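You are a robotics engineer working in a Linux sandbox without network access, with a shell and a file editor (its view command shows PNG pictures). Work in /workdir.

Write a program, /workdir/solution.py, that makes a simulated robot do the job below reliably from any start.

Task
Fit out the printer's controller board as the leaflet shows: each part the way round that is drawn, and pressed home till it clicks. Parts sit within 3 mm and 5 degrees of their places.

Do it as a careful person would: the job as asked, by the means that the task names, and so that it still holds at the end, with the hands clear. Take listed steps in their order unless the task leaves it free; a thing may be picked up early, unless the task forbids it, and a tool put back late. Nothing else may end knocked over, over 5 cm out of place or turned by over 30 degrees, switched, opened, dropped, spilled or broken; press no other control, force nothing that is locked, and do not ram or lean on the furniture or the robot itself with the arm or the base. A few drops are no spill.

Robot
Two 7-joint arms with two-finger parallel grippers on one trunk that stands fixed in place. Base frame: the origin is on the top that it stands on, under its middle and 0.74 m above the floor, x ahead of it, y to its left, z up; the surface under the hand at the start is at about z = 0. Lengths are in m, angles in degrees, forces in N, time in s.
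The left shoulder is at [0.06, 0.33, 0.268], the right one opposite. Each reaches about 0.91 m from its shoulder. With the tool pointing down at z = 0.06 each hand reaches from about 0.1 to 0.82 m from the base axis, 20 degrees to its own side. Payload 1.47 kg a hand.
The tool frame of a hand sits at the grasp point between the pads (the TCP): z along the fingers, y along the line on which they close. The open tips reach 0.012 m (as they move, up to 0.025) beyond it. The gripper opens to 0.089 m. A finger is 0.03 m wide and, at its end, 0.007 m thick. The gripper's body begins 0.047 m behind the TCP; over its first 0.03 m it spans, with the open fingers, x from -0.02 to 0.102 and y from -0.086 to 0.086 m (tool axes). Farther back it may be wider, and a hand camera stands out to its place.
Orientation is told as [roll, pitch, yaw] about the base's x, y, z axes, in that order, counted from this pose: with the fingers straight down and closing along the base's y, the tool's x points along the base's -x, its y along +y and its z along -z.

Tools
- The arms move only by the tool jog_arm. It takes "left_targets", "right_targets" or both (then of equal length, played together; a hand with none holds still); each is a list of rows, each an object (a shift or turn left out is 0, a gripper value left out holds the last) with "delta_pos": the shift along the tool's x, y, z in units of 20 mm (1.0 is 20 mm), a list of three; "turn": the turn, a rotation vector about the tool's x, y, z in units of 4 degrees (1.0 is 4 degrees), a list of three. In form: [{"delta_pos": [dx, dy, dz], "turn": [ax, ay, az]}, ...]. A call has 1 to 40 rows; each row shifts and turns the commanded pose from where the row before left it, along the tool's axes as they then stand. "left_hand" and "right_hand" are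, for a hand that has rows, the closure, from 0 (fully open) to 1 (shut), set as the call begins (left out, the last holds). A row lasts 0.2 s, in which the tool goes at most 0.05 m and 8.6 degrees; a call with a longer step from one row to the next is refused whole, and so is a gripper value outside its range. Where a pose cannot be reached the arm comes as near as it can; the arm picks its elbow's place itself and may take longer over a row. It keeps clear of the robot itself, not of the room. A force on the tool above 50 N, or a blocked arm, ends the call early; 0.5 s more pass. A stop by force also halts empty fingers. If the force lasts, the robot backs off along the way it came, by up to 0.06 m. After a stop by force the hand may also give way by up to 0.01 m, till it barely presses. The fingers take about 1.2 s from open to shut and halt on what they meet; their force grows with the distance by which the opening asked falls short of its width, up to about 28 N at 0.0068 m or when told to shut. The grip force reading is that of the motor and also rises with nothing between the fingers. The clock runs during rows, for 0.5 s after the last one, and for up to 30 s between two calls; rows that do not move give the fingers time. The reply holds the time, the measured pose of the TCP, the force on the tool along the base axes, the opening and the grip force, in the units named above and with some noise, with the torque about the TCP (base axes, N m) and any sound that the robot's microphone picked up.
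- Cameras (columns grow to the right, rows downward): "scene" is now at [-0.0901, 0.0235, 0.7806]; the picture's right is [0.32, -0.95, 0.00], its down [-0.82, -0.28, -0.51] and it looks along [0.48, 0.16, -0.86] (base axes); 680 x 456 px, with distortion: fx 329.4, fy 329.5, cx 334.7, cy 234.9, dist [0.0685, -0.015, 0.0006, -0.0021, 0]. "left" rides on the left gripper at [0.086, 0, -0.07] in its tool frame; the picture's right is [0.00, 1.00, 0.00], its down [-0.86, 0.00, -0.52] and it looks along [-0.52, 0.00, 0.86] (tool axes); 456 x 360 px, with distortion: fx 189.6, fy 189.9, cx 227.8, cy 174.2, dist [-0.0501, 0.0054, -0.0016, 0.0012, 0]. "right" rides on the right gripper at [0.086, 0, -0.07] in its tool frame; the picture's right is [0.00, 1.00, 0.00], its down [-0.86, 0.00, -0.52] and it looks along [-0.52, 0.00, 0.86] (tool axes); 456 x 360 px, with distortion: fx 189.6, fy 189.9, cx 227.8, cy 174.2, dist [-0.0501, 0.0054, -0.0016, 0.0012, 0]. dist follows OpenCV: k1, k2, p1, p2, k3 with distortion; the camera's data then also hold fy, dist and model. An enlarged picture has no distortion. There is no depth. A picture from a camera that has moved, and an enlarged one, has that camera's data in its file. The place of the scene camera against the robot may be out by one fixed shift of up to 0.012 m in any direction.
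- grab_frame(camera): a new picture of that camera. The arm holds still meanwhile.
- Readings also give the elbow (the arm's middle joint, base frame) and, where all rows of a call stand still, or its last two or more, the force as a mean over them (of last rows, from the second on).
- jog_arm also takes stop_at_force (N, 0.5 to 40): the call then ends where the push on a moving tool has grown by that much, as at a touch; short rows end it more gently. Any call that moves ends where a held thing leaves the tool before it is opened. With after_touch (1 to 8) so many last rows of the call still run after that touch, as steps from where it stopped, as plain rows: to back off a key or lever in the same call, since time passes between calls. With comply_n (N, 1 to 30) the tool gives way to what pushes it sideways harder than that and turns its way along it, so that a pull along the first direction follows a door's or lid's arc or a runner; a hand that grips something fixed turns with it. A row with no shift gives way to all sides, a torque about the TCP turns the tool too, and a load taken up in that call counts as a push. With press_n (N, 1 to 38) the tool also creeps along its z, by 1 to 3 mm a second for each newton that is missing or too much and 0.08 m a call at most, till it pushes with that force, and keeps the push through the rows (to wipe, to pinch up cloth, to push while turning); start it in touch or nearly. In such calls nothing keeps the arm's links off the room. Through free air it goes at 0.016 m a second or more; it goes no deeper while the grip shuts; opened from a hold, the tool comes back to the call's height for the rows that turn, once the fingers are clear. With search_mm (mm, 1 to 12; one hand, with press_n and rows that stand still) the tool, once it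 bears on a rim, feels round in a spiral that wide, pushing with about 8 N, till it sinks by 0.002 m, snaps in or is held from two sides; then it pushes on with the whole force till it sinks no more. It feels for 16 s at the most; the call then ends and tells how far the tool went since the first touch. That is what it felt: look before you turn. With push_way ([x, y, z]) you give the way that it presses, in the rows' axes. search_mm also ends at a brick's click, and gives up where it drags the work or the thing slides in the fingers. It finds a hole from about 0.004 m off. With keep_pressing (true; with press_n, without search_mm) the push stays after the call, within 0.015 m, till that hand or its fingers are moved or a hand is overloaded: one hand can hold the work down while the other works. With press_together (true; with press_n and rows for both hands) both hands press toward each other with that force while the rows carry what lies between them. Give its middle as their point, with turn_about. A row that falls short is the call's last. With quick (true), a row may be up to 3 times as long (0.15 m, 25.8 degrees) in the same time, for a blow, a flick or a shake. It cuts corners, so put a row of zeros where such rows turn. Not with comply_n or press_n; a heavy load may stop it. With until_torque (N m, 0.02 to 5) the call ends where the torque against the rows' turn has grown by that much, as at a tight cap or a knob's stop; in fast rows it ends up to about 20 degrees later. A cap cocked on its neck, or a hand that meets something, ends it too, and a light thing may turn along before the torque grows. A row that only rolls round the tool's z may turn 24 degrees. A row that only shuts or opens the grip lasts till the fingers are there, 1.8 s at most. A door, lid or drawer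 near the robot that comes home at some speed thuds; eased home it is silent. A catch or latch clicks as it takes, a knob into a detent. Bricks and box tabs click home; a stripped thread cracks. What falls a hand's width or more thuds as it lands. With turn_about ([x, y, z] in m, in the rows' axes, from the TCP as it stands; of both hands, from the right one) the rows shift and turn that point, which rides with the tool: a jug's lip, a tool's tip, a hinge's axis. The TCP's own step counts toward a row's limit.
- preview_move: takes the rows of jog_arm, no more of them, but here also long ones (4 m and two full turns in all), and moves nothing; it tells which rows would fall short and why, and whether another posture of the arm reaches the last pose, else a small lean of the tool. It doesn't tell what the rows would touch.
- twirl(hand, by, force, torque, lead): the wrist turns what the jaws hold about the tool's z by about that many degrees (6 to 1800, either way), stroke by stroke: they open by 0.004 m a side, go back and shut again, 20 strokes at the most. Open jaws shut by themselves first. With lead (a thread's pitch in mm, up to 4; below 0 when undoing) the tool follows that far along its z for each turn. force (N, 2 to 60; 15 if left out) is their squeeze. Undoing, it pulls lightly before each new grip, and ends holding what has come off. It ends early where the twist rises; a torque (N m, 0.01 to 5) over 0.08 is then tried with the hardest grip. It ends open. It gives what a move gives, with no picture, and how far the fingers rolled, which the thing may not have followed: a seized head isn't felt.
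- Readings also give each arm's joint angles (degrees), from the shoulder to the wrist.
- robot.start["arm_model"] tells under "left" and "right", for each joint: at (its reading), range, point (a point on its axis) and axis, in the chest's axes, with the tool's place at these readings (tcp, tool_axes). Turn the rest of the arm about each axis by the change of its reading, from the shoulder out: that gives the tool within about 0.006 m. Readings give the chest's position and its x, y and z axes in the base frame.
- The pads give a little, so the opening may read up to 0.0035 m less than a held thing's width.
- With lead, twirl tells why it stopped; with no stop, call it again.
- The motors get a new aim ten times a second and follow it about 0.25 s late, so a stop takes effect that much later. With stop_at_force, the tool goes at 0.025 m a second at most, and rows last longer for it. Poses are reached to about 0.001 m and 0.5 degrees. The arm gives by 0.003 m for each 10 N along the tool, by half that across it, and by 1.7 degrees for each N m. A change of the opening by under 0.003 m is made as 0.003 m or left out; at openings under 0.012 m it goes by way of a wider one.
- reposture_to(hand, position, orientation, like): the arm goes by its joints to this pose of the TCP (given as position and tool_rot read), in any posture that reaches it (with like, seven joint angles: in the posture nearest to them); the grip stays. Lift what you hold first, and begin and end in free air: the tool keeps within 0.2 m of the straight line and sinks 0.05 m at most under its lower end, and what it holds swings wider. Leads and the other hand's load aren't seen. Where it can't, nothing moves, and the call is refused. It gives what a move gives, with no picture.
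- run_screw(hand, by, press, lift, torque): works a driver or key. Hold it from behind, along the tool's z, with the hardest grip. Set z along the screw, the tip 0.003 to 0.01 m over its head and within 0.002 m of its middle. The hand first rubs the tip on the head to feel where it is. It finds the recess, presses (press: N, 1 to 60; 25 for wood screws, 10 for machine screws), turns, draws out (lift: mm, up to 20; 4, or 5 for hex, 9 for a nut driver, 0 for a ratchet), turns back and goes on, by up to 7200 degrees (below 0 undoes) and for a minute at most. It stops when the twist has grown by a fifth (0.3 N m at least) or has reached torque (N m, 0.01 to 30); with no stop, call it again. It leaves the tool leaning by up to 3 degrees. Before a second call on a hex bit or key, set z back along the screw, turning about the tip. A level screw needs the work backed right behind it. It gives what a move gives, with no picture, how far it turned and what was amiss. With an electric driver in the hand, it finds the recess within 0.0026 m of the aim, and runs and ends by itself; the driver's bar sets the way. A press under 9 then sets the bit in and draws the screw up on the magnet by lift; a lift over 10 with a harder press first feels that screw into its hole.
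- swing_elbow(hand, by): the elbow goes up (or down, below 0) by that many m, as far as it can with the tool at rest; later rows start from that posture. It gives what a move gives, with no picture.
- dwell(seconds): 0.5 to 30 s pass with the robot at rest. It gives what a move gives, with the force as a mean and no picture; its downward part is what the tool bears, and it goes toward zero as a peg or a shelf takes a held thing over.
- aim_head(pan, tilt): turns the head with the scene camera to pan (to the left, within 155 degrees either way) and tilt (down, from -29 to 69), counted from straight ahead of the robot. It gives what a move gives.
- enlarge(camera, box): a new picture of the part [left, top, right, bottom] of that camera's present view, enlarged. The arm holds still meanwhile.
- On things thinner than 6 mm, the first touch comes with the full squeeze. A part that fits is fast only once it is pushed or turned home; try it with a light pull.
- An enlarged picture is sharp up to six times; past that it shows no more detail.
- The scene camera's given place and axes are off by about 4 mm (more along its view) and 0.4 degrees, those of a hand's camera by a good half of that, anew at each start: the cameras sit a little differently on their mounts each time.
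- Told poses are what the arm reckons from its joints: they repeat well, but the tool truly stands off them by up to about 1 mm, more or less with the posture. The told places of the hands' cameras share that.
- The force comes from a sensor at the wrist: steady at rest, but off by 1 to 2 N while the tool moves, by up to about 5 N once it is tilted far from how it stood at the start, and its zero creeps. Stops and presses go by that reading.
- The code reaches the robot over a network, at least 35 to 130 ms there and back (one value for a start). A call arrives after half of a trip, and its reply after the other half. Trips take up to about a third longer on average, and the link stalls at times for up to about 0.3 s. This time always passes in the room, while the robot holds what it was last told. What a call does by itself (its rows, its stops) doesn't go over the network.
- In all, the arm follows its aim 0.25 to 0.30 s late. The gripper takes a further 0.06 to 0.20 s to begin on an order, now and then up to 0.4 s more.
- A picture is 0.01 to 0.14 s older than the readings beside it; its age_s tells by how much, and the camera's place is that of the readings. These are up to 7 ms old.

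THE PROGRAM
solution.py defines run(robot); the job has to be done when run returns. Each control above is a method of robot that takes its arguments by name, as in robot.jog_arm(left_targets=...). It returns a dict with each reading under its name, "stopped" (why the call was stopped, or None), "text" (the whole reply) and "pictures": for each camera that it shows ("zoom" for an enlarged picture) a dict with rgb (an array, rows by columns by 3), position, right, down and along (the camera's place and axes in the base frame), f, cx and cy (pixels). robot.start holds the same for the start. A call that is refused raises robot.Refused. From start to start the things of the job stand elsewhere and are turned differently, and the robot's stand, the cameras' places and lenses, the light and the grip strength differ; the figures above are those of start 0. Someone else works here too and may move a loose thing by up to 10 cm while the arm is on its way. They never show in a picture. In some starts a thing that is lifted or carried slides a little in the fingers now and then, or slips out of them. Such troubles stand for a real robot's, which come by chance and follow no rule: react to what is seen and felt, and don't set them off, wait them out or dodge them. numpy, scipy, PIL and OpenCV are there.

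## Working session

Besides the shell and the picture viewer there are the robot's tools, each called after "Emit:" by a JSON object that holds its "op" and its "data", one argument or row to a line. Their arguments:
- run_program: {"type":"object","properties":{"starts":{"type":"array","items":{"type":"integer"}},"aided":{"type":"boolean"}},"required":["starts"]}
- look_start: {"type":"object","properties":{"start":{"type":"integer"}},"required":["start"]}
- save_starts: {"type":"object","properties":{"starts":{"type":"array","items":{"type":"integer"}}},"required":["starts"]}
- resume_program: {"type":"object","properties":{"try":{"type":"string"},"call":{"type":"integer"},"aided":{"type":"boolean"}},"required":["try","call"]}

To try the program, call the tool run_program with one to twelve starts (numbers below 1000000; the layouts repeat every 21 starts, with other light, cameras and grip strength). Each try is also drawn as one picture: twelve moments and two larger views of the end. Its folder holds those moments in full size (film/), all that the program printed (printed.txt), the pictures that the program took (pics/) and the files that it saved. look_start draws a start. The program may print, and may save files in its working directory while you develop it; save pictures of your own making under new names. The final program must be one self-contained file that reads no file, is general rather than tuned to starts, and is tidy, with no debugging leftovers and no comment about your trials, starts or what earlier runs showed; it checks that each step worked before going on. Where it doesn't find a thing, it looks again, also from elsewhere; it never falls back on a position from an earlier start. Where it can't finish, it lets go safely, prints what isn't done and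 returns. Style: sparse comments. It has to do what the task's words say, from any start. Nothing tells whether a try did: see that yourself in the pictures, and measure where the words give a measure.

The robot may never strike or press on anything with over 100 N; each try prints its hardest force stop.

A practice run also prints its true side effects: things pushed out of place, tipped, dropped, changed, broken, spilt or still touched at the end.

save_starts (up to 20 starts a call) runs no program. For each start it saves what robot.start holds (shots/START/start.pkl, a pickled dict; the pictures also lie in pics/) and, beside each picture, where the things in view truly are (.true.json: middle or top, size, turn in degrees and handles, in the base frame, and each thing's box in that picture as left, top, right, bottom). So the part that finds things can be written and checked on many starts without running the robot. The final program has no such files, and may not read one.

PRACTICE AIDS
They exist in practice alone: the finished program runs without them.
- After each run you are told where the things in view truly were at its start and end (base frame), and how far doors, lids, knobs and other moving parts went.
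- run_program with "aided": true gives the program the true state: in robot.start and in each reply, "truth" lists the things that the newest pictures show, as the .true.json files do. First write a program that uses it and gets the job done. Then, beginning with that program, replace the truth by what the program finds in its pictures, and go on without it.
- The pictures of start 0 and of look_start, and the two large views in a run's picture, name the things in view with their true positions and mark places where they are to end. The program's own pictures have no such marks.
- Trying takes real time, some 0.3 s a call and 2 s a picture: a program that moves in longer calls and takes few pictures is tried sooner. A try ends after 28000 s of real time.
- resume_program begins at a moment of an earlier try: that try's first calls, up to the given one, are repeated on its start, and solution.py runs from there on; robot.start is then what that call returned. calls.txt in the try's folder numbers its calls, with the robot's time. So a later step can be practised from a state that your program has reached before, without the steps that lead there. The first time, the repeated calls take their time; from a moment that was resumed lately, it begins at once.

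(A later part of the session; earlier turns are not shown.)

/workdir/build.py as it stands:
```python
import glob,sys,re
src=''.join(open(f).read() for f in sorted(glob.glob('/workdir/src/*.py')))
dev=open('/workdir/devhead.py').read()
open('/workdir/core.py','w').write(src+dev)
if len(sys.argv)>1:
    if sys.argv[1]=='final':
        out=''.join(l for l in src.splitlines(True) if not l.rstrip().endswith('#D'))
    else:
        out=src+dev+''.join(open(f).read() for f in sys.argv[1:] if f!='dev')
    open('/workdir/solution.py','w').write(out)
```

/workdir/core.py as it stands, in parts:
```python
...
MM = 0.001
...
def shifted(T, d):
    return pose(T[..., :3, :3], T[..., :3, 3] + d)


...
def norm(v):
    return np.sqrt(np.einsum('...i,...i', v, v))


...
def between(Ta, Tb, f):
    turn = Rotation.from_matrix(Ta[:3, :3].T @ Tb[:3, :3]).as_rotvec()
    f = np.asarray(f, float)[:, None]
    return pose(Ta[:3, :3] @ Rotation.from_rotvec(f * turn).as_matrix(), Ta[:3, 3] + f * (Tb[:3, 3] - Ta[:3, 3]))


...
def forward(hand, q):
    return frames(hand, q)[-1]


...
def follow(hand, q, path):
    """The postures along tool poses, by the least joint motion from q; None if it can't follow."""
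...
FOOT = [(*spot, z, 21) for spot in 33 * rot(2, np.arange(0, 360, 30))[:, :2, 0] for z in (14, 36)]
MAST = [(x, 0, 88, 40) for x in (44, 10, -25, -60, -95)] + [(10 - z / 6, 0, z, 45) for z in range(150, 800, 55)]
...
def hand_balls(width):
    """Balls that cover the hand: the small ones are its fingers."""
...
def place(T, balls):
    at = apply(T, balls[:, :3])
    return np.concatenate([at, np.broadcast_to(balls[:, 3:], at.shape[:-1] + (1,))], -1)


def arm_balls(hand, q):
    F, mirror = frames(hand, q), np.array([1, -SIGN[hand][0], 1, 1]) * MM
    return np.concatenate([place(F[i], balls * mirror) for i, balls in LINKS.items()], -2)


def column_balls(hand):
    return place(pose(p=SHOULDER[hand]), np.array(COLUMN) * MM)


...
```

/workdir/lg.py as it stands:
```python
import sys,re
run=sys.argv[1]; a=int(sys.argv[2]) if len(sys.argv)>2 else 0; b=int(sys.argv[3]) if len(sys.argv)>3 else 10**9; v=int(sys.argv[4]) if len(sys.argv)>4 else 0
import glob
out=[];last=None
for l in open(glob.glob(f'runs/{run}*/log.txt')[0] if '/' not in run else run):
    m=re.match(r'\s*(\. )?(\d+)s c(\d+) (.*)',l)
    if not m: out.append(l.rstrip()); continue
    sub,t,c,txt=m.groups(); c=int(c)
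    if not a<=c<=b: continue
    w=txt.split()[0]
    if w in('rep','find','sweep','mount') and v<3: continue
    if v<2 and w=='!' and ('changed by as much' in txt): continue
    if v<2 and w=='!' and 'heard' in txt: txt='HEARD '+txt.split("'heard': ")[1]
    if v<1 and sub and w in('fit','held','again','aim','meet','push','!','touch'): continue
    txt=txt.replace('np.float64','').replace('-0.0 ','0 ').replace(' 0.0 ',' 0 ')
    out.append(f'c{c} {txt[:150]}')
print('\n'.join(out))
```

```bash
cd /workdir; python lg.py runs/032_start8/log.txt 630 800 1 | uniq | cut -c1-180 | grep -v "refused\|trace\|resync" | head -60; grep -n "c56[4-6] \|c57[2-9] \|c58[01] \|c619 \|c62[0-3] " runs/032_start8/log.txt | cut -c1-420 | head -30; ls runs/032_start8 | grep -v "^[kv]"; cat devhead.py | head -80
```

```text
c632 ! jog_arm None {'right hand out of reach, approached as far as the arm can': 'row 12 (row 12: the arm would meet the other arm; short by 0.012 m and 2
c633 again fuse [1.34, 1.35] 1.00 [0.2 -1.2 -1.7 -0.2 0 -0.0]
c634 ! jog_arm None {'right hand out of reach, approached as far as the arm can': 'row 1 (row 1: the arm would meet the other arm; short by 0.011 m and 2.0
c635 ! jog_arm None {'right hand out of reach, approached as far as the arm can': 'row 1 (row 1: the arm would meet the other arm; short by 0.011 m and 2.0
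c636 ! jog_arm None {'right hand out of reach, approached as far as the arm can': 'row 1 (row 1: the arm would meet the other arm; short by 0.011 m and 2.0
c636 TROUBLE a pose is out of reach
c637 ! jog_arm stopped in row 3 (left hand): the arm was blocked (arm near the other arm); the commanded pose is now the meas {'right hand out of reach, ap
c637 while withdrawing stopped in row 3 (left hand): the arm was blocked (arm near the other arm); the commanded pose is now the measured one
c637 TROUBLE the fuse has to be looked at anew
c638 ! jog_arm None {'right hand out of reach, approached as far as the arm can': 'row 1 (row 1: the arm would meet the other arm; short by 0.016 m and 0 d
c638 search fuse [196.6 279.6 0.0] 36
c650 TROUBLE there is no clear way for the arm
c651 ! jog_arm None {'right hand out of reach, approached as far as the arm can': 'row 1 (row 1: the arm would meet the other arm; short by 0.019 m and 0 d
c651 search fuse [116.6 279.6 0.0] 30
c664 suspects fuse (0.24, [197, 277, 2]) (0.01, [75, 29, 8]) (0.0, [45, 423, 10]) (0.0, [27, -32, 9])
c679 examine fuse 0.38 [196.8 278.8 2.2] up [1.0 0 0.1] level 0.00 buried 0.00 [('blue fuse', [0.196, 0.279, 0.002], 86)]
c679 way fuse [196.8 278.8 2.2] left open 30.50 18.50 tilt 0.00
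c681 again fuse [1.49, 1.56] 1.00 [0.1 0.4 -1.2 0.7 0 0.0]
c682 ! jog_arm None {'left hand out of reach, approached as far as the arm can': "row 1 (row 1: the arm would meet the robot's body; short by 0.023 m and 0
c683 ! jog_arm None {'left hand out of reach, approached as far as the arm can': "row 4 (row 4: the arm would meet the robot's body; short by 0.01 m and 0 
c684 ! jog_arm None {'left hand out of reach, approached as far as the arm can': "row 1 (row 1: the arm would meet the robot's body; short by 0.01 m and 0 
c684 TROUBLE a pose is out of reach
c685 way fuse [197.0 280.0 2.2] right open 30.50 18.50 tilt 0.00
c695 ! jog_arm None {'right hand out of reach, approached as far as the arm can': 'row 12 (row 12: the arm would meet the other arm; short by 0.012 m and 1
c696 again fuse [1.41, 1.42] 1.00 [-0.1 -0.1 1.9 -0.5 -0.1 -0.0]
c697 ! jog_arm None {'right hand out of reach, approached as far as the arm can': 'row 1 (row 1: the arm would meet the other arm; short by 0.012 m and 1.0
c698 ! jog_arm None {'right hand out of reach, approached as far as the arm can': 'row 1 (row 1: the arm would meet the other arm; short by 0.012 m and 1.0
c699 ! jog_arm None {'right hand out of reach, approached as far as the arm can': 'row 1 (row 1: the arm would meet the other arm; short by 0.012 m and 1.0
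c699 TROUBLE a pose is out of reach
c700 ! jog_arm None {'right hand out of reach, approached as far as the arm can': 'row 3 (row 3: the arm would meet the other arm; short by 0.02 m and 0 de
c700 TROUBLE the fuse has to be looked at anew
c701 ! jog_arm None {'right hand out of reach, approached as far as the arm can': 'row 1 (row 1: the arm would meet the other arm; short by 0.02 m and 0 de
c701 search fuse [196.6 279.6 0.0] 36
c706 ! jog_arm stopped in row 2 (left hand): the arm was blocked (arm near the other arm); the commanded pose is now the meas {}
c706 TROUBLE stopped in row 2 (left hand): the arm was blocked (arm near the other arm); the commanded pose is now the measured one
c707 ! jog_arm None {'right hand out of reach, approached as far as the arm can': 'row 1 (row 1: the arm would meet the other arm; short by 0.019 m and 0 d
c707 search fuse [116.6 279.6 0.0] 30
c717 suspects fuse (0.11, [196, 278, 2]) (0.01, [67, 579, 9]) (0.0, [340, 190, 53]) (0.0, [14, 156, 3])
c729 examine fuse 0.37 [196.9 278.7 2.2] up [1.0 0 0.1] level 0.00 buried 0.00 [('blue fuse', [0.196, 0.279, 0.002], 86)]
c729 way fuse [196.9 278.7 2.2] left open 30.50 18.50 tilt 0.00
c731 again fuse [1.64, 1.64] 1.00 [0.2 0.9 -1.2 0.1 0 0.0]
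c732 ! jog_arm None {'left hand out of reach, approached as far as the arm can': "row 1 (row 1: the arm would meet the robot's body; short by 0.022 m and 0
c733 ! jog_arm None {'left hand out of reach, approached as far as the arm can': "row 4 (row 4: the arm would meet the robot's body; short by 0.011 m and 0
c734 ! jog_arm None {'left hand out of reach, approached as far as the arm can': "row 1 (row 1: the arm would meet the robot's body; short by 0.011 m and 0
c734 TROUBLE a pose is out of reach
c735 way fuse [196.5 280.1 2.2] right open 30.50 18.50 tilt 0.00
c744 ! jog_arm None {'right hand out of reach, approached as far as the arm can': 'row 12 (row 12: the arm would meet the other arm; short by 0.011 m and 1
c745 again fuse [1.42, 1.44] 1.00 [-0.2 -0.4 2.2 0.1 -0.1 0.0]
c746 ! jog_arm None {'right hand out of reach, approached as far as the arm can': 'row 1 (row 1: the arm would meet the other arm; short by 0.011 m and 1.0
c747 ! jog_arm None {'right hand out of reach, approached as far as the arm can': 'row 1 (row 1: the arm would meet the other arm; short by 0.011 m and 1.0
c748 ! jog_arm None {'right hand out of reach, approached as far as the arm can': 'row 1 (row 1: the arm would meet the other arm; short by 0.011 m and 1.0
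c748 TROUBLE a pose is out of reach
c749 ! jog_arm None {'right hand out of reach, approached as far as the arm can': 'row 3 (row 3: the arm would meet the other arm; short by 0.02 m and 0 de
c749 TROUBLE the fuse has to be looked at anew
c750 ! jog_arm None {'right hand out of reach, approached as far as the arm can': 'row 1 (row 1: the arm would meet the other arm; short by 0.02 m and 0 de
c750 search fuse [196.6 279.6 0.0] 36
c762 TROUBLE there is no clear way for the arm
c763 ! jog_arm None {'right hand out of reach, approached as far as the arm can': 'row 1 (row 1: the arm would meet the other arm; short by 0.016 m and 0 d
c763 search fuse [116.6 279.6 0.0] 30
c775 suspects fuse (0.06, [197, 278, 2]) (0.01, [262, 127, 2]) (0.01, [57, 421, 2]) (0.0, [41, 269, 7])
625:    . 834s c564 rep l [92.8 -51.7 -46.8 164.0 140.2 -63.3 -34.7] off 2.11 [202.6 291.4 130.7]
626:    . 834s c565 again fuse [1.54, 1.54] 1.00 [0.0 0.5 -0.1 0.1 0.0 0.0]
627:    . 836s c566 ! jog_arm stopped in row 5 (left hand): the arm was blocked (arm near the robot's body); the commanded pose is now the m {}
628:836s c566 TROUBLE stopped in row 5 (left hand): the arm was blocked (arm near the robot's body); the commanded pose is now the measured one
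634:    . 851s c572 rep r [70.4 38.4 9.4 79.3 -6.5 62.8 15.2] off 0.92 [202.2 291.7 130.7]
635:    . 851s c573 again fuse [1.39, 1.39] 1.00 [0.1 -0.4 0.2 -0.3 0.0 -0.0]
636:    . 854s c574 ! jog_arm None {'right hand out of reach, approached as far as the arm can': "row 4 (row 4: the arm would meet the robot's body; short by 0.007 m and 0.0 degrees)"}
637:    . 854s c574 resync [-0.1 -0.7 -7.0 0.1 0.0 0.2]
638:    . 856s c576 fit fuse 0.99 [-0.3 0.2 -0.2 -0.1 0.0 0.7]
639:    . 858s c577 ! jog_arm None {'right hand out of reach, approached as far as the arm can': "row 3 (row 3: the arm would meet the robot's body; short by 0.004 m and 0.0 degrees)"}
640:    . 862s c579 resync [-0.5 0.8 -9.0 -0.2 -0.1 -0.0]
641:    . 863s c580 ! jog_arm None {'right hand out of reach, approached as far as the arm can': "row 1 (row 1: the arm would meet the robot's body; short by 0.009 m and 0.0 degrees)"}
642:    . 863s c580 resync [-0.3 0.9 -9.1 -0.2 -0.1 -0.0]
643:    . 864s c581 ! jog_arm None {'right hand out of reach, approached as far as the arm can': "row 1 (row 1: the arm would meet the robot's body; short by 0.009 m and 0.0 degrees)"}
644:    . 864s c581 resync [-0.4 0.8 -9.1 -0.2 -0.1 -0.0]
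645:864s c581 TROUBLE a pose is out of reach
707:    . 965s c619 rep l [85.3 -45.4 -43.5 162.8 145.1 -58.7 136.9] off 4.95 [202.3 291.3 130.7]
708:    . 965s c620 again fuse [1.64, 1.63] 1.00 [-0.7 0.7 1.5 0.1 -0.0 0.0]
709:    . 967s c621 ! jog_arm None {'left hand out of reach, approached as far as the arm can': "row 4 (row 4: the arm would meet the robot's body; short by 0.012 m and 0.0 degrees)"}
710:    . 967s c621 resync [-0.3 -0.3 -11.4 -0.1 -0.0 0.0]
711:    . 968s c622 ! jog_arm None {'left hand out of reach, approached as far as the arm can': "row 1 (row 1: the arm would meet the robot's body; short by 0.011 m and 0.0 degrees)"}
712:    . 968s c622 resync [-0.2 -0.3 -11.5 0.0 0.0 0.0]
713:    . 969s c623 ! jog_arm None {'left hand out of reach, approached as far as the arm can': "row 1 (row 1: the arm would meet the robot's body; short by 0.012 m and 0.0 degrees)"}
714:    . 969s c623 resync [-0.2 -0.3 -11.5 0.0 0.0 0.0]
715:969s c623 TROUBLE a pose is out of reach
calls.txt
film
film.png
log.txt
pics
printed.txt
solution.py


# ---- dev only
import pickle, time, os
_D = dict(t=0, n=0, calls=0, t0=time.time(), truth=[], k=0, v=1)
def _f(a):
    if isinstance(a, (float, np.floating)): return f'{a:.2f}'
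    if isinstance(a, np.ndarray) and a.dtype.kind == 'f': return '[' + ' '.join(f'{x:.1f}' for x in a.ravel()) + ']'
    return str(a)
def note(*a, v=1):
    with open(os.environ.get('LOG', 'log.txt'), 'a') as f: print(('' if v == 1 else '    . ') + f"{_D['t']:.0f}s c{_D['calls']}", *map(_f, a), file=f)
def diff(A, B):
    E = inv(A) @ B
    return np.r_[E[:3, 3] * 1000, Rotation.from_matrix(E[:3, :3]).as_rotvec(degrees=True)]
def trace(rig, tool, args, reply):
    _D['calls'] += 1; _D['t'] = reply.get('t', _D['t']); _D['rig'] = rig
    if reply.get('truth') and reply.get('pictures'): _D['truth'] = reply['truth']
    odd = [k for k in reply if k not in _D.setdefault('keys', set(rig.robot.start) | {'stopped', 'text', 'left_mean force', 'right_mean force', 'stops so far'}) and 'stopped' not in k and 'since' not in k and 'allow' not in k and 'times' not in k]
    if reply.get('stopped') or odd: note('!', tool, str(reply.get('stopped'))[:110], {k: reply[k] for k in odd}, v=2)
def sketch(pic, items, centre=None, half=None, size=330, text=None):
    if centre is None: centre = apply(items[0][1], items[0][0].middle)
    if half is None: half = items[0][0].radius * 1.25
    c = pic.project(centre); k = size / (2 * half / pic.pixel(centre))
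    M = np.array([[k, 0, size / 2 - k * c[0]], [0, k, size / 2 - k * c[1]]])
    im = cv2.warpAffine(np.ascontiguousarray(pic.rgb[..., ::-1]), M, (size, size), flags=cv2.INTER_CUBIC)
    for sh, T in items:
        pts, uv, n, l = pic.outline(sh, T); ok = pic.shows(pts)
        for p in uv[ok] * k + M[:, 2]: cv2.circle(im, tuple(np.round(p * 16).astype(int)), 9, (255, 0, 255), -1, cv2.LINE_AA, 4)
    if text: cv2.putText(im, text, (3, 14), 0, 0.45, (0, 255, 255), 1, cv2.LINE_AA)
    return im
def show(tag, views, centre=None, half=None):
    for pic, shape, T in views:
        _D['n'] += 1
        cv2.imwrite(f"v{_D['n']:03d}_{tag.replace(' ', '_')}.jpg", sketch(pic, [(shape, T)], centre, half, text=f"{_D['n']} c{_D['calls']} {tag}"), [1, 88])
def bare(pic):
    names = {id(v.shape): k for k, v in globals().items() if isinstance(v, Kind)}; names[id(BARE_HOLDER)] = 'BARE_HOLDER'
    return dict(rgb=cv2.imencode('.png', pic.rgb)[1], f=pic.f, centre=pic.centre, T=pic.T, balls=pic.balls,
                blockers=[(names.get(id(s)) or round(float(s.bounds[3, 0, 1] - 0.00084 * 0) * 2, 4), T) for s, T in pic.blockers.values()])
def keep(tag, pic, **more):
    pickle.dump(dict(bare(pic), **more), open(f"k{_D['calls']:04d}_{tag.replace(' ', '_')}.pkl", 'wb'))
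_run = run
def run(robot):
    import traceback
    try: _run(robot)
    except Exception: note('CRASH', traceback.format_exc())
    note('END real', int(time.time() - _D['t0']))
```

```bash
cd /workdir; python build.py; cat > t70.py <<'E'
from core import *
np.set_printoptions(precision=1, suppress=True, linewidth=170)
def rep(hand,q,dz,w):
    T=forward(hand,np.array(q)); T2=shifted(T,-dz*Z)
    print(hand,'x axis',T[:3,0],'at',T2[:3,3]*1000)
    qs=follow(hand,np.array(q,float),between(T,T2,np.linspace(0,1,6)))
    b=place(T2,hand_balls(w))
    for name,other in (('colL',column_balls('left')),('foot',np.array(FOOT+MAST)*MM)):
        d=norm(b[:,None,:3]-other[None,:,:3])-b[:,None,3]-other[None,:,3]
        i,j=np.unravel_index(d.argmin(),d.shape); print('  hand',name,d.min()*1000,hand_balls(w)[i]*1000,other[j]*1000)
        if qs is not None:
            a=arm_balls(hand,qs[-1])[4:]
            d=norm(a[:,None,:3]-other[None,:,:3])-a[:,None,3]-other[None,:,3]
            i,j=np.unravel_index(d.argmin(),d.shape); print('  arm',name,d.min()*1000,i+4,a[i]*1000,other[j]*1000)
    if qs is not None: print('  q',qs[-1])
ql=[92.8,-51.7,-46.8,164.0,140.2,-63.3,-34.7]
qr=[70.4,38.4,9.4,79.3,-6.5,62.8,15.2]
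for dz in (0,0.06,0.085,0.096,0.105):
    print(dz); rep('left',ql,dz,0.03); rep('right',qr,dz,0.03)
E
python t70.py; sed -n 564,582p runs/032_start8/calls.txt | cut -c1-250
```

```text
0
left x axis [ 0.4  0.9 -0. ] at [202.8 291.  130.8]
  hand colL 24.339491639514925 [ -6.  -56.  -39.1  12. ] [ 60. 330. 148.  58.]
  arm colL 87.30230852311193 19 [202.7 291.4 327.6  46. ] [ 60. 330. 203.  60.]
  hand foot 254.60440732017392 [-44.  -5. -90.  22.] [44.  0. 88. 40.]
  arm foot 210.55363434015123 15 [166.8 207.8 377.7  46. ] [-42.5   0.  315.   45. ]
  q [ 92.8 -51.7 -46.8 164.  140.2 -63.3 -34.7]
right x axis [0.4 0.9 0. ] at [201.7 291.8 130.8]
  hand colL 23.23783190042996 [ -6.  -56.  -39.1  12. ] [ 60. 330. 148.  58.]
  arm colL 86.64255791365294 19 [201.9 291.7 327.6  46. ] [ 60. 330. 203.  60.]
  hand foot 254.63270925423055 [-44.  -5. -90.  22.] [44.  0. 88. 40.]
  arm foot 128.0585330239186 6 [ 126.5 -117.8  465.8   52. ] [-60.8   0.  425.   45. ]
  q [70.4 38.4  9.4 79.3 -6.5 62.8 15.2]
0.06
left x axis [ 0.4  0.9 -0. ] at [202.8 291.   70.8]
  hand colL 22.544765119595557 [ -6.  -56.  -39.1  12. ] [ 60. 330.  98.  58.]
  arm colL 55.292321208400175 19 [202.7 291.4 267.6  46. ] [ 60. 330. 203.  60.]
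  hand foot 234.4758988688179 [-44.  -5. -90.  22.] [44.  0. 88. 40.]
  arm foot 201.14765561980758 15 [160.6 210.8 317.7  46. ] [-33.3   0.  260.   45. ]
  q [ 96.2 -42.4 -56.9 169.2 131.5 -48.9 -30.3]
right x axis [0.4 0.9 0. ] at [201.7 291.8  70.8]
  hand colL 21.40924860316531 [ -6.  -56.  -39.1  12. ] [ 60. 330.  98.  58.]
  arm colL 54.49627762901914 19 [201.8 291.6 267.6  46. ] [ 60. 330. 203.  60.]
  hand foot 234.51831992553704 [-44.  -5. -90.  22.] [44.  0. 88. 40.]
  arm foot 122.75345215870635 6 [ 131.1 -104.4  448.6   52. ] [-60.8   0.  425.   45. ]
  q [70.6 42.7  8.9 82.4 -7.2 55.5 15.7]
0.085
left x axis [ 0.4  0.9 -0. ] at [202.8 291.   45.8]
  hand colL 22.741674675620473 [ -6.  -56.  -39.1  12. ] [ 60. 330.  98.  58.]
  arm colL 47.00486932765742 19 [202.7 291.4 242.6  46. ] [ 60. 330. 203.  60.]
  hand foot 229.34366057665432 [-44.  -5. -90.  22.] [44.  0. 88. 40.]
  arm foot 196.2203504204505 15 [156.6 213.  292.7  46. ] [-33.3   0.  260.   45. ]
  q [ 99.6 -36.3 -62.3 170.6 127.5 -41.2 -27.5]
right x axis [0.4 0.9 0. ] at [201.7 291.8  45.8]
  hand colL 21.57807768211443 [ -6.  -56.  -39.1  12. ] [ 60. 330.  98.  58.]
  arm colL 46.15317106101423 19 [201.8 291.4 242.6  46. ] [ 60. 330. 203.  60.]
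  hand foot 229.39200058033262 [-44.  -5. -90.  22.] [44.  0. 88. 40.]
  arm foot 120.67251013164602 6 [133.  -98.  439.5  52. ] [-60.8   0.  425.   45. ]
  q [70.7 44.8  8.6 83.  -7.6 52.7 15.9]
0.096
left x axis [ 0.4  0.9 -0. ] at [202.8 291.   34.8]
  hand colL 22.113756006367126 [ -6.  -56.  -39.1  12. ] [ 60. 330.  53.  60.]
  arm colL 44.53330895307446 19 [202.7 291.4 231.6  46. ] [ 60. 330. 203.  60.]
  hand foot 227.7407864546904 [-44.  -5. -90.  22.] [44.  0. 88. 40.]
  arm foot 194.74347343987446 15 [154.5 214.2 281.7  46. ] [-33.3   0.  260.   45. ]
  q [101.8 -33.  -65.  171.1 125.7 -37.4 -25.9]
right x axis [0.4 0.9 0. ] at [201.7 291.8  34.8]
  hand colL 21.00822028596763 [ -6.  -56.  -39.1  12. ] [ 60. 330.  53.  60.]
  arm colL 43.689142890128885 19 [201.9 291.7 231.6  46. ] [ 60. 330. 203.  60.]
  hand foot 227.79168197264835 [-44.  -5. -90.  22.] [44.  0. 88. 40.]
  arm foot 119.80055694962759 6 [133.9 -94.9 434.8  52. ] [-60.8   0.  425.   45. ]
  q [70.8 45.9  8.5 83.1 -7.7 51.5 16. ]
0.105
left x axis [ 0.4  0.9 -0. ] at [202.8 291.   25.8]
  hand colL 20.544765119595564 [ -6.  -56.  -39.1  12. ] [ 60. 330.  53.  60.]
  arm colL 43.08550262187112 19 [202.7 291.4 222.6  46. ] [ 60. 330. 203.  60.]
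  hand foot 226.73459182562414 [-44.  -5. -90.  22.] [44.  0. 88. 40.]
  arm foot 193.88095055094678 15 [152.6 215.4 272.7  46. ] [-33.3   0.  260.   45. ]
  q [104.  -30.1 -67.5 171.5 124.3 -34.  -24.5]
right x axis [0.4 0.9 0. ] at [201.7 291.8  25.8]
  hand colL 19.4092486031653 [ -6.  -56.  -39.1  12. ] [ 60. 330.  53.  60.]
  arm colL 42.23398340113303 19 [201.9 291.7 222.6  46. ] [ 60. 330. 203.  60.]
  hand foot 226.7875432957677 [-44.  -5. -90.  22.] [44.  0. 88. 40.]
  arm foot 119.2060934833457 6 [134.5 -92.4 430.9  52. ] [-60.8   0.  425.   45. ]
  q [70.8 46.8  8.4 83.1 -7.9 50.6 16. ]
564 834.5 s reposture_to
565 834.6 s enlarge
566 836.5 s jog_arm
567 837.9 s jog_arm
568 841.3 s reposture_to
569 843.4 s reposture_to
570 846.0 s reposture_to
571 848.6 s reposture_to
572 851.1 s reposture_to
573 851.2 s enlarge
574 853.8 s jog_arm
575 856.2 s jog_arm
576 856.2 s enlarge
577 858.2 s jog_arm
578 861.4 s jog_arm
579 862.4 s jog_arm
580 863.2 s jog_arm
581 864.0 s jog_arm
582 865.4 s jog_arm
```

```bash
cd /workdir; python lg.py runs/032_start7/log.txt 335 520 2 | uniq | cut -c1-170 | grep -v "fit \|held \|again " | head -100
```

```text
c335 push 18 [-1.1 0.2 17.6] -0.10 0
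c336 rock 18 [0.1 -0.3 17.0] -0.10 0
c337 push 21 [-1.1 -0.8 21.3] -0.10 0
c338 rock 21 [-0.7 0.4 20.6] -0.20 0
c339 push 24 [-1.9 -0.4 24.7] -0.20 0
c340 rock 24 [-1.4 -0.9 24.6] -0.60 0
c342 in card -1.83 [0.6 -0.2 10.5 0.2 0 -1.2]
c343 push 15 [0.8 -0.1 11.9] 0.00 0
c344 rock 15 [0.2 0.1 11.8] -0.10 0
c345 push 18 [-1.9 -1.0 20.0] -0.10 0
c346 rock 18 [-1.5 -0.5 19.4] -0.20 0
c347 push 21 [0.5 0.1 20.4] -0.20 0
c348 rock 21 [-0.8 0.3 20.3] -0.30 0
c349 push 24 [-0.2 -0.1 23.1] -0.90 0
c350 rock 24 [-0.5 -1.7 22.7] -1.30 0
c352 in card -3.15 [1.9 -0.7 9.2 0.4 0 -1.7]
c357 ! jog_arm stopped in row 15 (left hand): the force on the tool changed by as much as was asked; the commanded pose now l {}
c357 proud card 7.19 True [-0.1 0.5 -7.2 0 0.2 -0.1]
c358 push 15 [1.6 0.2 11.8] -0.80 0
c359 push 23 [0.3 -0.7 21.4] -1.00 0
c360 push 30 [-0.3 0.7 30.3] -1.20 0
c361 push 36 [0.1 -0.1 35.6] -1.20 0
c362 push 41 [-0.8 -1.2 41.2] -1.30 0
c363 push 45 [0.8 2.2 44.0] -1.30 0
c364 push 48 [-1.1 0.3 48.3] -1.40 0
c365 ! jog_arm stopped in row 3 (left hand): the force on the tool passed its limit at 50 N (the readings are from after the  {}
c365 push 51 [-0.2 -0.1 3.8] -0.20 0
c365 pressed card 6.99 0
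c367 resync [0.7 -0.7 1.5 0.2 0 0.1]
c370 ! jog_arm stopped in row 14 (left hand): the force on the tool changed by as much as was asked; the commanded pose now l {}
c370 proud card 6.99 True [-0.4 1.0 -7.0 0 -0.2 -0.1]
c371 push 12 [0.2 -0.2 10.4] -0.50 0
c372 rock 12 [0.8 -0.1 8.4] -0.50 0
c373 push 20 [0.8 -0.6 19.0] -0.70 0
c374 rock 20 [1.1 0.3 19.2] -0.70 0
c375 push 28 [-0.3 -1.1 28.0] -0.80 0
c376 rock 28 [0.5 -0.2 26.4] -0.90 0
c377 push 36 [-0.3 -1.9 35.1] -0.90 0
c378 rock 36 [-1.0 -0.1 36.0] -1.00 0
c379 push 36 [-1.2 -1.7 37.5] 0.00 0
c380 push 41 [0.4 1.5 40.4] 0.00 0
c381 push 45 [0.8 0.1 43.4] -0.10 0
c382 push 48 [0.6 -1.3 47.0] -0.20 0
c383 ! jog_arm stopped in row 2 (left hand): the force on the tool passed its limit at 52 N (the readings are from after the  {}
c383 push 51 [-1.2 -0.4 4.6] 0.50 0
c383 pressed card 6.49 0
c385 resync [0.5 -0.4 1.7 0.1 0.1 0.0]
c388 ! jog_arm stopped in row 15 (left hand): the force on the tool changed by as much as was asked; the commanded pose now l {}
c388 proud card 6.69 True [-0.4 0.8 -6.7 -0.3 -0.2 0.0]
c389 push 12 [-0.3 -0.3 10.8] -0.60 0
c390 rock 12 [0.9 0.6 9.1] -0.60 0
c391 push 20 [-1.1 -1.1 20.0] -0.70 0
c392 rock 20 [-0.7 -1.2 20.0] -0.80 0
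c393 push 28 [1.2 0.2 25.9] -0.80 0
c394 rock 28 [0.2 0.2 26.7] -0.90 0
c395 push 36 [0.0 0.2 35.1] -1.00 0
c396 rock 36 [0.1 0 35.3] -1.20 0
c397 push 36 [0.1 0.1 35.3] 0.00 0
c398 push 41 [0.9 -0.9 40.2] 0.00 0
c399 push 45 [-0.6 0 46.1] -0.10 0
c400 push 48 [-1.3 0.3 48.2] -0.20 0
c401 ! jog_arm stopped in row 2 (left hand): the force on the tool passed its limit at 50 N (the readings are from after the  {}
c401 push 51 [-0.5 -0.4 2.1] 0.70 0
c401 pressed card 6.19 0
c403 TROUBLE the card does not click home
c404 way card [407.7 291.2 66.9] left open 14.12 2.12 tilt 0.40
c407 TROUBLE the card is not where it was
c408 search card [407.7 291.2 0.0] 36
c416 suspects card (0.25, [386, 222, 51]) (0.24, [424, 260, 52]) (0.23, [404, 242, 51]) (0.14, [256, 261, 78])
c423 examine card 0.11 [391.6 208.9 57.3] up [-0.6 0.8 0.0] level None buried 0.15 [('motor driver', [0.39, 0.217, 0.056], 0)]
c430 examine card 0.16 [432.1 235.9 71.4] up [0.5 0 -0.9] level None buried 0.00 []
c437 examine card 0.13 [412.1 229.0 63.1] up [-0.1 1.0 0.2] level None buried 0.15 [('motor driver', [0.41, 0.237, 0.056], 0)]
c437 search card [407.7 211.2 0.0] 7
c445 suspects card (0.27, [334, 121, 14]) (0.18, [303, 222, 67]) (0.15, [419, 291, 78]) (0.14, [389, 192, 75])
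c452 examine card 0.17 [354.7 144.1 14.9] up [-0.9 -0.4 -0.3] level None buried 0.33 []
c458 examine card 0.04 [290.5 219.2 50.3] up [-0.8 -0.4 -0.3] level None buried 0.00 []
c465 examine card 0.38 [406.5 289.6 59.2] up [-0.8 0 0.6] level None buried 0.23 [('memory card', [0.407, 0.29, 0.061], 50)]
c465 way card [406.5 289.6 59.2] left open 14.14 2.14 tilt 0.87
c472 shut left card 2.10 for 2.14 F [23.7] [0.1 -0.3 -0.3] [-0.5 -0.2 0.5 0 -0.2 -0.0]
c475 lay card [367.2 36.3 0.6] up [-0.6 -0.6 0.5] tool -0.77
c476 refused l [-43.2 1.3 81.1 127.9 -64.8 54.7 37.9] [-106.9 27.9 132.2 167.1 -128.9 11.6 18.9]
c483 ! jog_arm stopped in row 32 (left hand): the force on the tool changed by as much as was asked; the commanded pose now l {}
c485 way card [370.0 50.0 1.1] right open 31.00 24.00 tilt 20.00
c495 ! jog_arm stopped in row 7 (right hand): the force on the tool changed by as much as was asked; the commanded pose now l {}
c495 touch [-0.5 0.6 0.1 0.1 0.1 0.2] 0.27 [-0.3 0 1.2]
c496 shut right card 24.10 for 24.00 F [16.8] [-0.3 0 0.6] [-0.6 -0.5 0.2 0.1 0.1 0.2]
c506 meet [0.4 0.6 -0.1 -0.7 0.2 -0.5]
c508 shut left card 2.10 for 2.12 F [24.9] [1.3 -2.5 4.2] [-0.2 -0.4 -0.3 -0.1 0.1 -0.0]
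c517 TROUBLE the card slipped out of the fingers
c519 ! jog_arm None {'right hand out of reach, approached as far as the arm can': 'row 1 (row 1: the arm is stretched; short by 0.012 m and 0 degrees)'}
c519 search card [409.6 292.1 0.0] 36
```

```bash
cd /workdir; python lg.py runs/032_start7/log.txt 305 335 2 | uniq | cut -c1-170; ls runs/032_start7/ | grep "^k03[0-5]\|^v" | tr '\n' ' ' | cut -c1-1500; for s in 0 1 2 3 4 6 8 9 12 13; do grep -h "lowered card\|in card\|proud card\|pressed card" runs/032_start$s/log.txt | cut -c1-120 | sed "s/^/$s: /"; done
```

```text
c305 held card stayed 1.05 1.00 slid 1.19 [-0.3 0 4.0 -0.2 -0.1 0.0]
c305 fit card 0.88 [0 0 0.0 0.1 0 -0.6]
c306 again board [1.39] 0.68 [-1.1 -0.9 -0.1 0.1 0 0.5]
c306 fit board 0.81 [0.1 0.2 0.2 0 0 -0.0]
c308 held card stayed 1.04 1.00 slid 1.11 [0 0 3.7 0.1 -0.2 -0.1]
c308 fit card 0.86 [-0.1 0 0.1 0 0 -0.1]
c308 fit board 0.86 [0.3 -0.4 -0.4 0 0.0 -0.1]
c310 ! jog_arm stopped in row 6 (left hand): the force on the tool changed by as much as was asked; the commanded pose now li {}
c310 rim card left 5.22
c311 fit card 0.76 [0.1 0 0.0 -0.2 -0.3 -0.3]
c311 fit board 0.85 [0.1 -0.2 0 0.0 0 0.0]
c312 aim [0.1 0.7 0.1 -0.1 -0.1 0.1]
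c313 ! jog_arm stopped in row 8 (left hand): the force on the tool changed by as much as was asked; the commanded pose now li {}
c313 lower True 13.90 [0.2 0.1 0.2]
c314 push 9 [-0.7 -0.6 9.4] 0.00 0
c315 push 12 [-0.5 -0.3 10.7] 0.00 0
c315 lowered card -0.49 of 12.30 [0.3 0.2 0 -0.3 0 0.2] [-0.5 -0.3 10.7] 0
c317 held card stayed 0.84 1.00 slid 0.87 [2.6 -0.1 4.6 0.4 7.5 0.1]
c317 fit card 0.68 [0 0 0 -0.1 0 -0.1]
c317 in card -0.49 [-0.2 0.2 11.8 0.4 0 -0.3]
c318 fit card 0.64 [0.0 0 0 0.1 0.1 -0.2]
c318 fit board 0.84 [-0.2 0.3 0 0.0 0 -0.0]
c319 aim [0.4 0.1 0.2 -0.2 0 -0.0]
c320 ! jog_arm stopped in row 9 (left hand): the force on the tool changed by as much as was asked; the commanded pose now li {}
c320 lower True 13.90 [0.1 -0.1 0.3]
c321 push 9 [-0.8 -1.6 9.5] -0.10 0
c322 push 12 [-0.4 -0.7 10.8] -0.10 0
c322 lowered card -0.71 of 12.30 [0.7 0.1 0 0 0.3 0.1] [-0.4 -0.7 10.8] 0
c323 push 15 [0.3 0.4 15.5] 0.00 0
c324 rock 15 [-0.1 0.5 15.8] 0.10 0
c325 push 18 [-0.9 0.4 18.0] 0.10 0
c326 rock 18 [-0.3 1.0 17.2] 0.10 0
c327 push 21 [-0.7 -1.1 21.3] 0.10 0
c328 rock 21 [-0.6 -1.2 21.0] 0.00 0
c329 push 24 [0.1 -0.5 22.6] 0.00 0
c330 rock 24 [0.0 -0.6 22.5] -0.30 0
c332 held card stayed 0.95 1.00 slid 0.96 [0.2 -0.1 5.8 -0.2 -0.1 0.6]
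c332 fit card 0.69 [0 0.1 0 -0.2 -0.2 -0.7]
c332 in card -1.20 [0.1 -0.5 11.1 0.4 0 -0.7]
c333 push 15 [-0.3 -0.3 13.8] 0.00 0
c334 rock 15 [-0.2 -0.8 13.5] 0.00 0
c335 push 18 [-1.1 0.2 17.6] -0.10 0
k0303_held_card.pkl k0305_held_card.pkl k0306_board.pkl k0308_held_card.pkl k0308_seat_card.pkl k0311_seat_card.pkl k0317_held_card.pkl k0318_seat_card.pkl k0332_held_card.pkl k0342_held_card.pkl k0352_held_card.pkl v001_fit_driver.jpg v002_fit_driver.jpg v003_fit_driver.jpg v004_fit_driver.jpg v005_fit_driver.jpg v006_fit_driver.jpg v007_fit_driver.jpg v008_fit_board.jpg v009_fit_driver.jpg v010_fit_board.jpg v011_fit_driver.jpg v012_fit_board.jpg v013_fit_driver.jpg v014_fitted.jpg v015_fit_driver.jpg v016_fit_driver.jpg v017_fit_driver.jpg v018_fit_driver.jpg v019_fit_driver.jpg v020_fit_driver.jpg v021_fit_driver.jpg v022_fit_board.jpg v023_fit_driver.jpg v024_fit_board.jpg v025_fit_driver.jpg v026_fit_board.jpg v027_fitted.jpg v028_fit_driver.jpg v029_fit_driver.jpg v030_fit_driver.jpg v031_fit_driver.jpg v032_fit_driver.jpg v033_fit_driver.jpg v034_fit_driver.jpg v035_fit_board.jpg v036_fit_driver.jpg v037_fit_board.jpg v038_fit_driver.jpg v039_fit_board.jpg v040_fit_driver.jpg v041_fitted.jpg v042_fit_driver.jpg v043_fit_driver.jpg v044_fit_driver.jpg v045_fit_driver.jpg v046_fit_driver.jpg v047_fit_driver.jpg v048_fit_driver.jpg v049_fit_board.jpg v050_fit_driver.jpg v051_fit_board.jpg v052_fit_driver.jpg v053_fit_board.jpg v054_fit_driver.jpg v055_fitted.jpg v056_fit_driver.jpg v057_fit_driver.jpg v058_fit_driver.jpg v059_fit_driver.jpg v060_fit_driver.jpg v061_fit_driver.jpg v062_fit_driver.jpg v063_fit_board.jpg v064_fit_driver.jpg v065_fit_board.jpg v066_fit_drive
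0: 813s c444 lowered card -12.10 of 12.30 [0.6 0.3 0.0 -0.1 0.2 -0.1] [1.2 2.5 6.8] 1
1: 900s c532 lowered card -11.40 of 12.30 [-0.6 0.0 -0.0 -0.0 0.1 -0.1] [1.3 -0.6 7.7] 1
2: 555s c344 lowered card -8.20 of 12.30 [-0.0 -0.3 -0.0 0.0 0.1 0.2] [0.5 -0.8 7.9] 0
3: 515s c329 lowered card -7.90 of 12.30 [0.4 -0.1 -0.0 -0.0 -0.1 0.2] [0.5 -0.6 10.9] 0
3: 518s c332 in card -10.59 [0.3 0.3 1.7 0.2 0.2 -0.3]
3: 527s c337 proud card 1.08 True [-0.7 -0.3 -1.1 -0.0 0.1 0.1]
3: 529s c338 pressed card -0.92 1
4: 615s c369 lowered card -7.90 of 12.30 [-0.5 0.1 -0.0 0.1 -0.2 0.1] [0.7 -1.5 11.1] 0
6: 524s c341 lowered card -7.20 of 12.30 [0.1 -0.4 -0.0 0.1 0.2 0.0] [0.2 0.4 10.2] 0
8: 455s c298 lowered card -9.80 of 12.30 [0.1 -0.0 -0.0 0.0 -0.2 0.0] [2.2 -1.2 7.4] 0
9: 549s c343 lowered card -8.30 of 12.30 [0.3 -0.3 -0.0 0.2 -0.1 -0.0] [1.1 0.5 8.5] 0
12: 694s c419 lowered card -8.60 of 12.30 [-0.0 0.2 -0.0 -0.1 0.2 -0.1] [0.5 0.5 7.0] 0
13: 867s c509 lowered card -7.90 of 12.30 [0.1 -0.4 -0.0 0.0 0.3 0.2] [1.2 0.9 9.1] 0
13: 870s c512 in card -10.34 [0.1 0.6 2.0 0.9 -0.3 0.2]
13: 880s c517 proud card 1.50 True [-0.7 0.5 -1.5 -0.1 -0.0 -0.2]
13: 882s c518 pressed card -0.60 1
```

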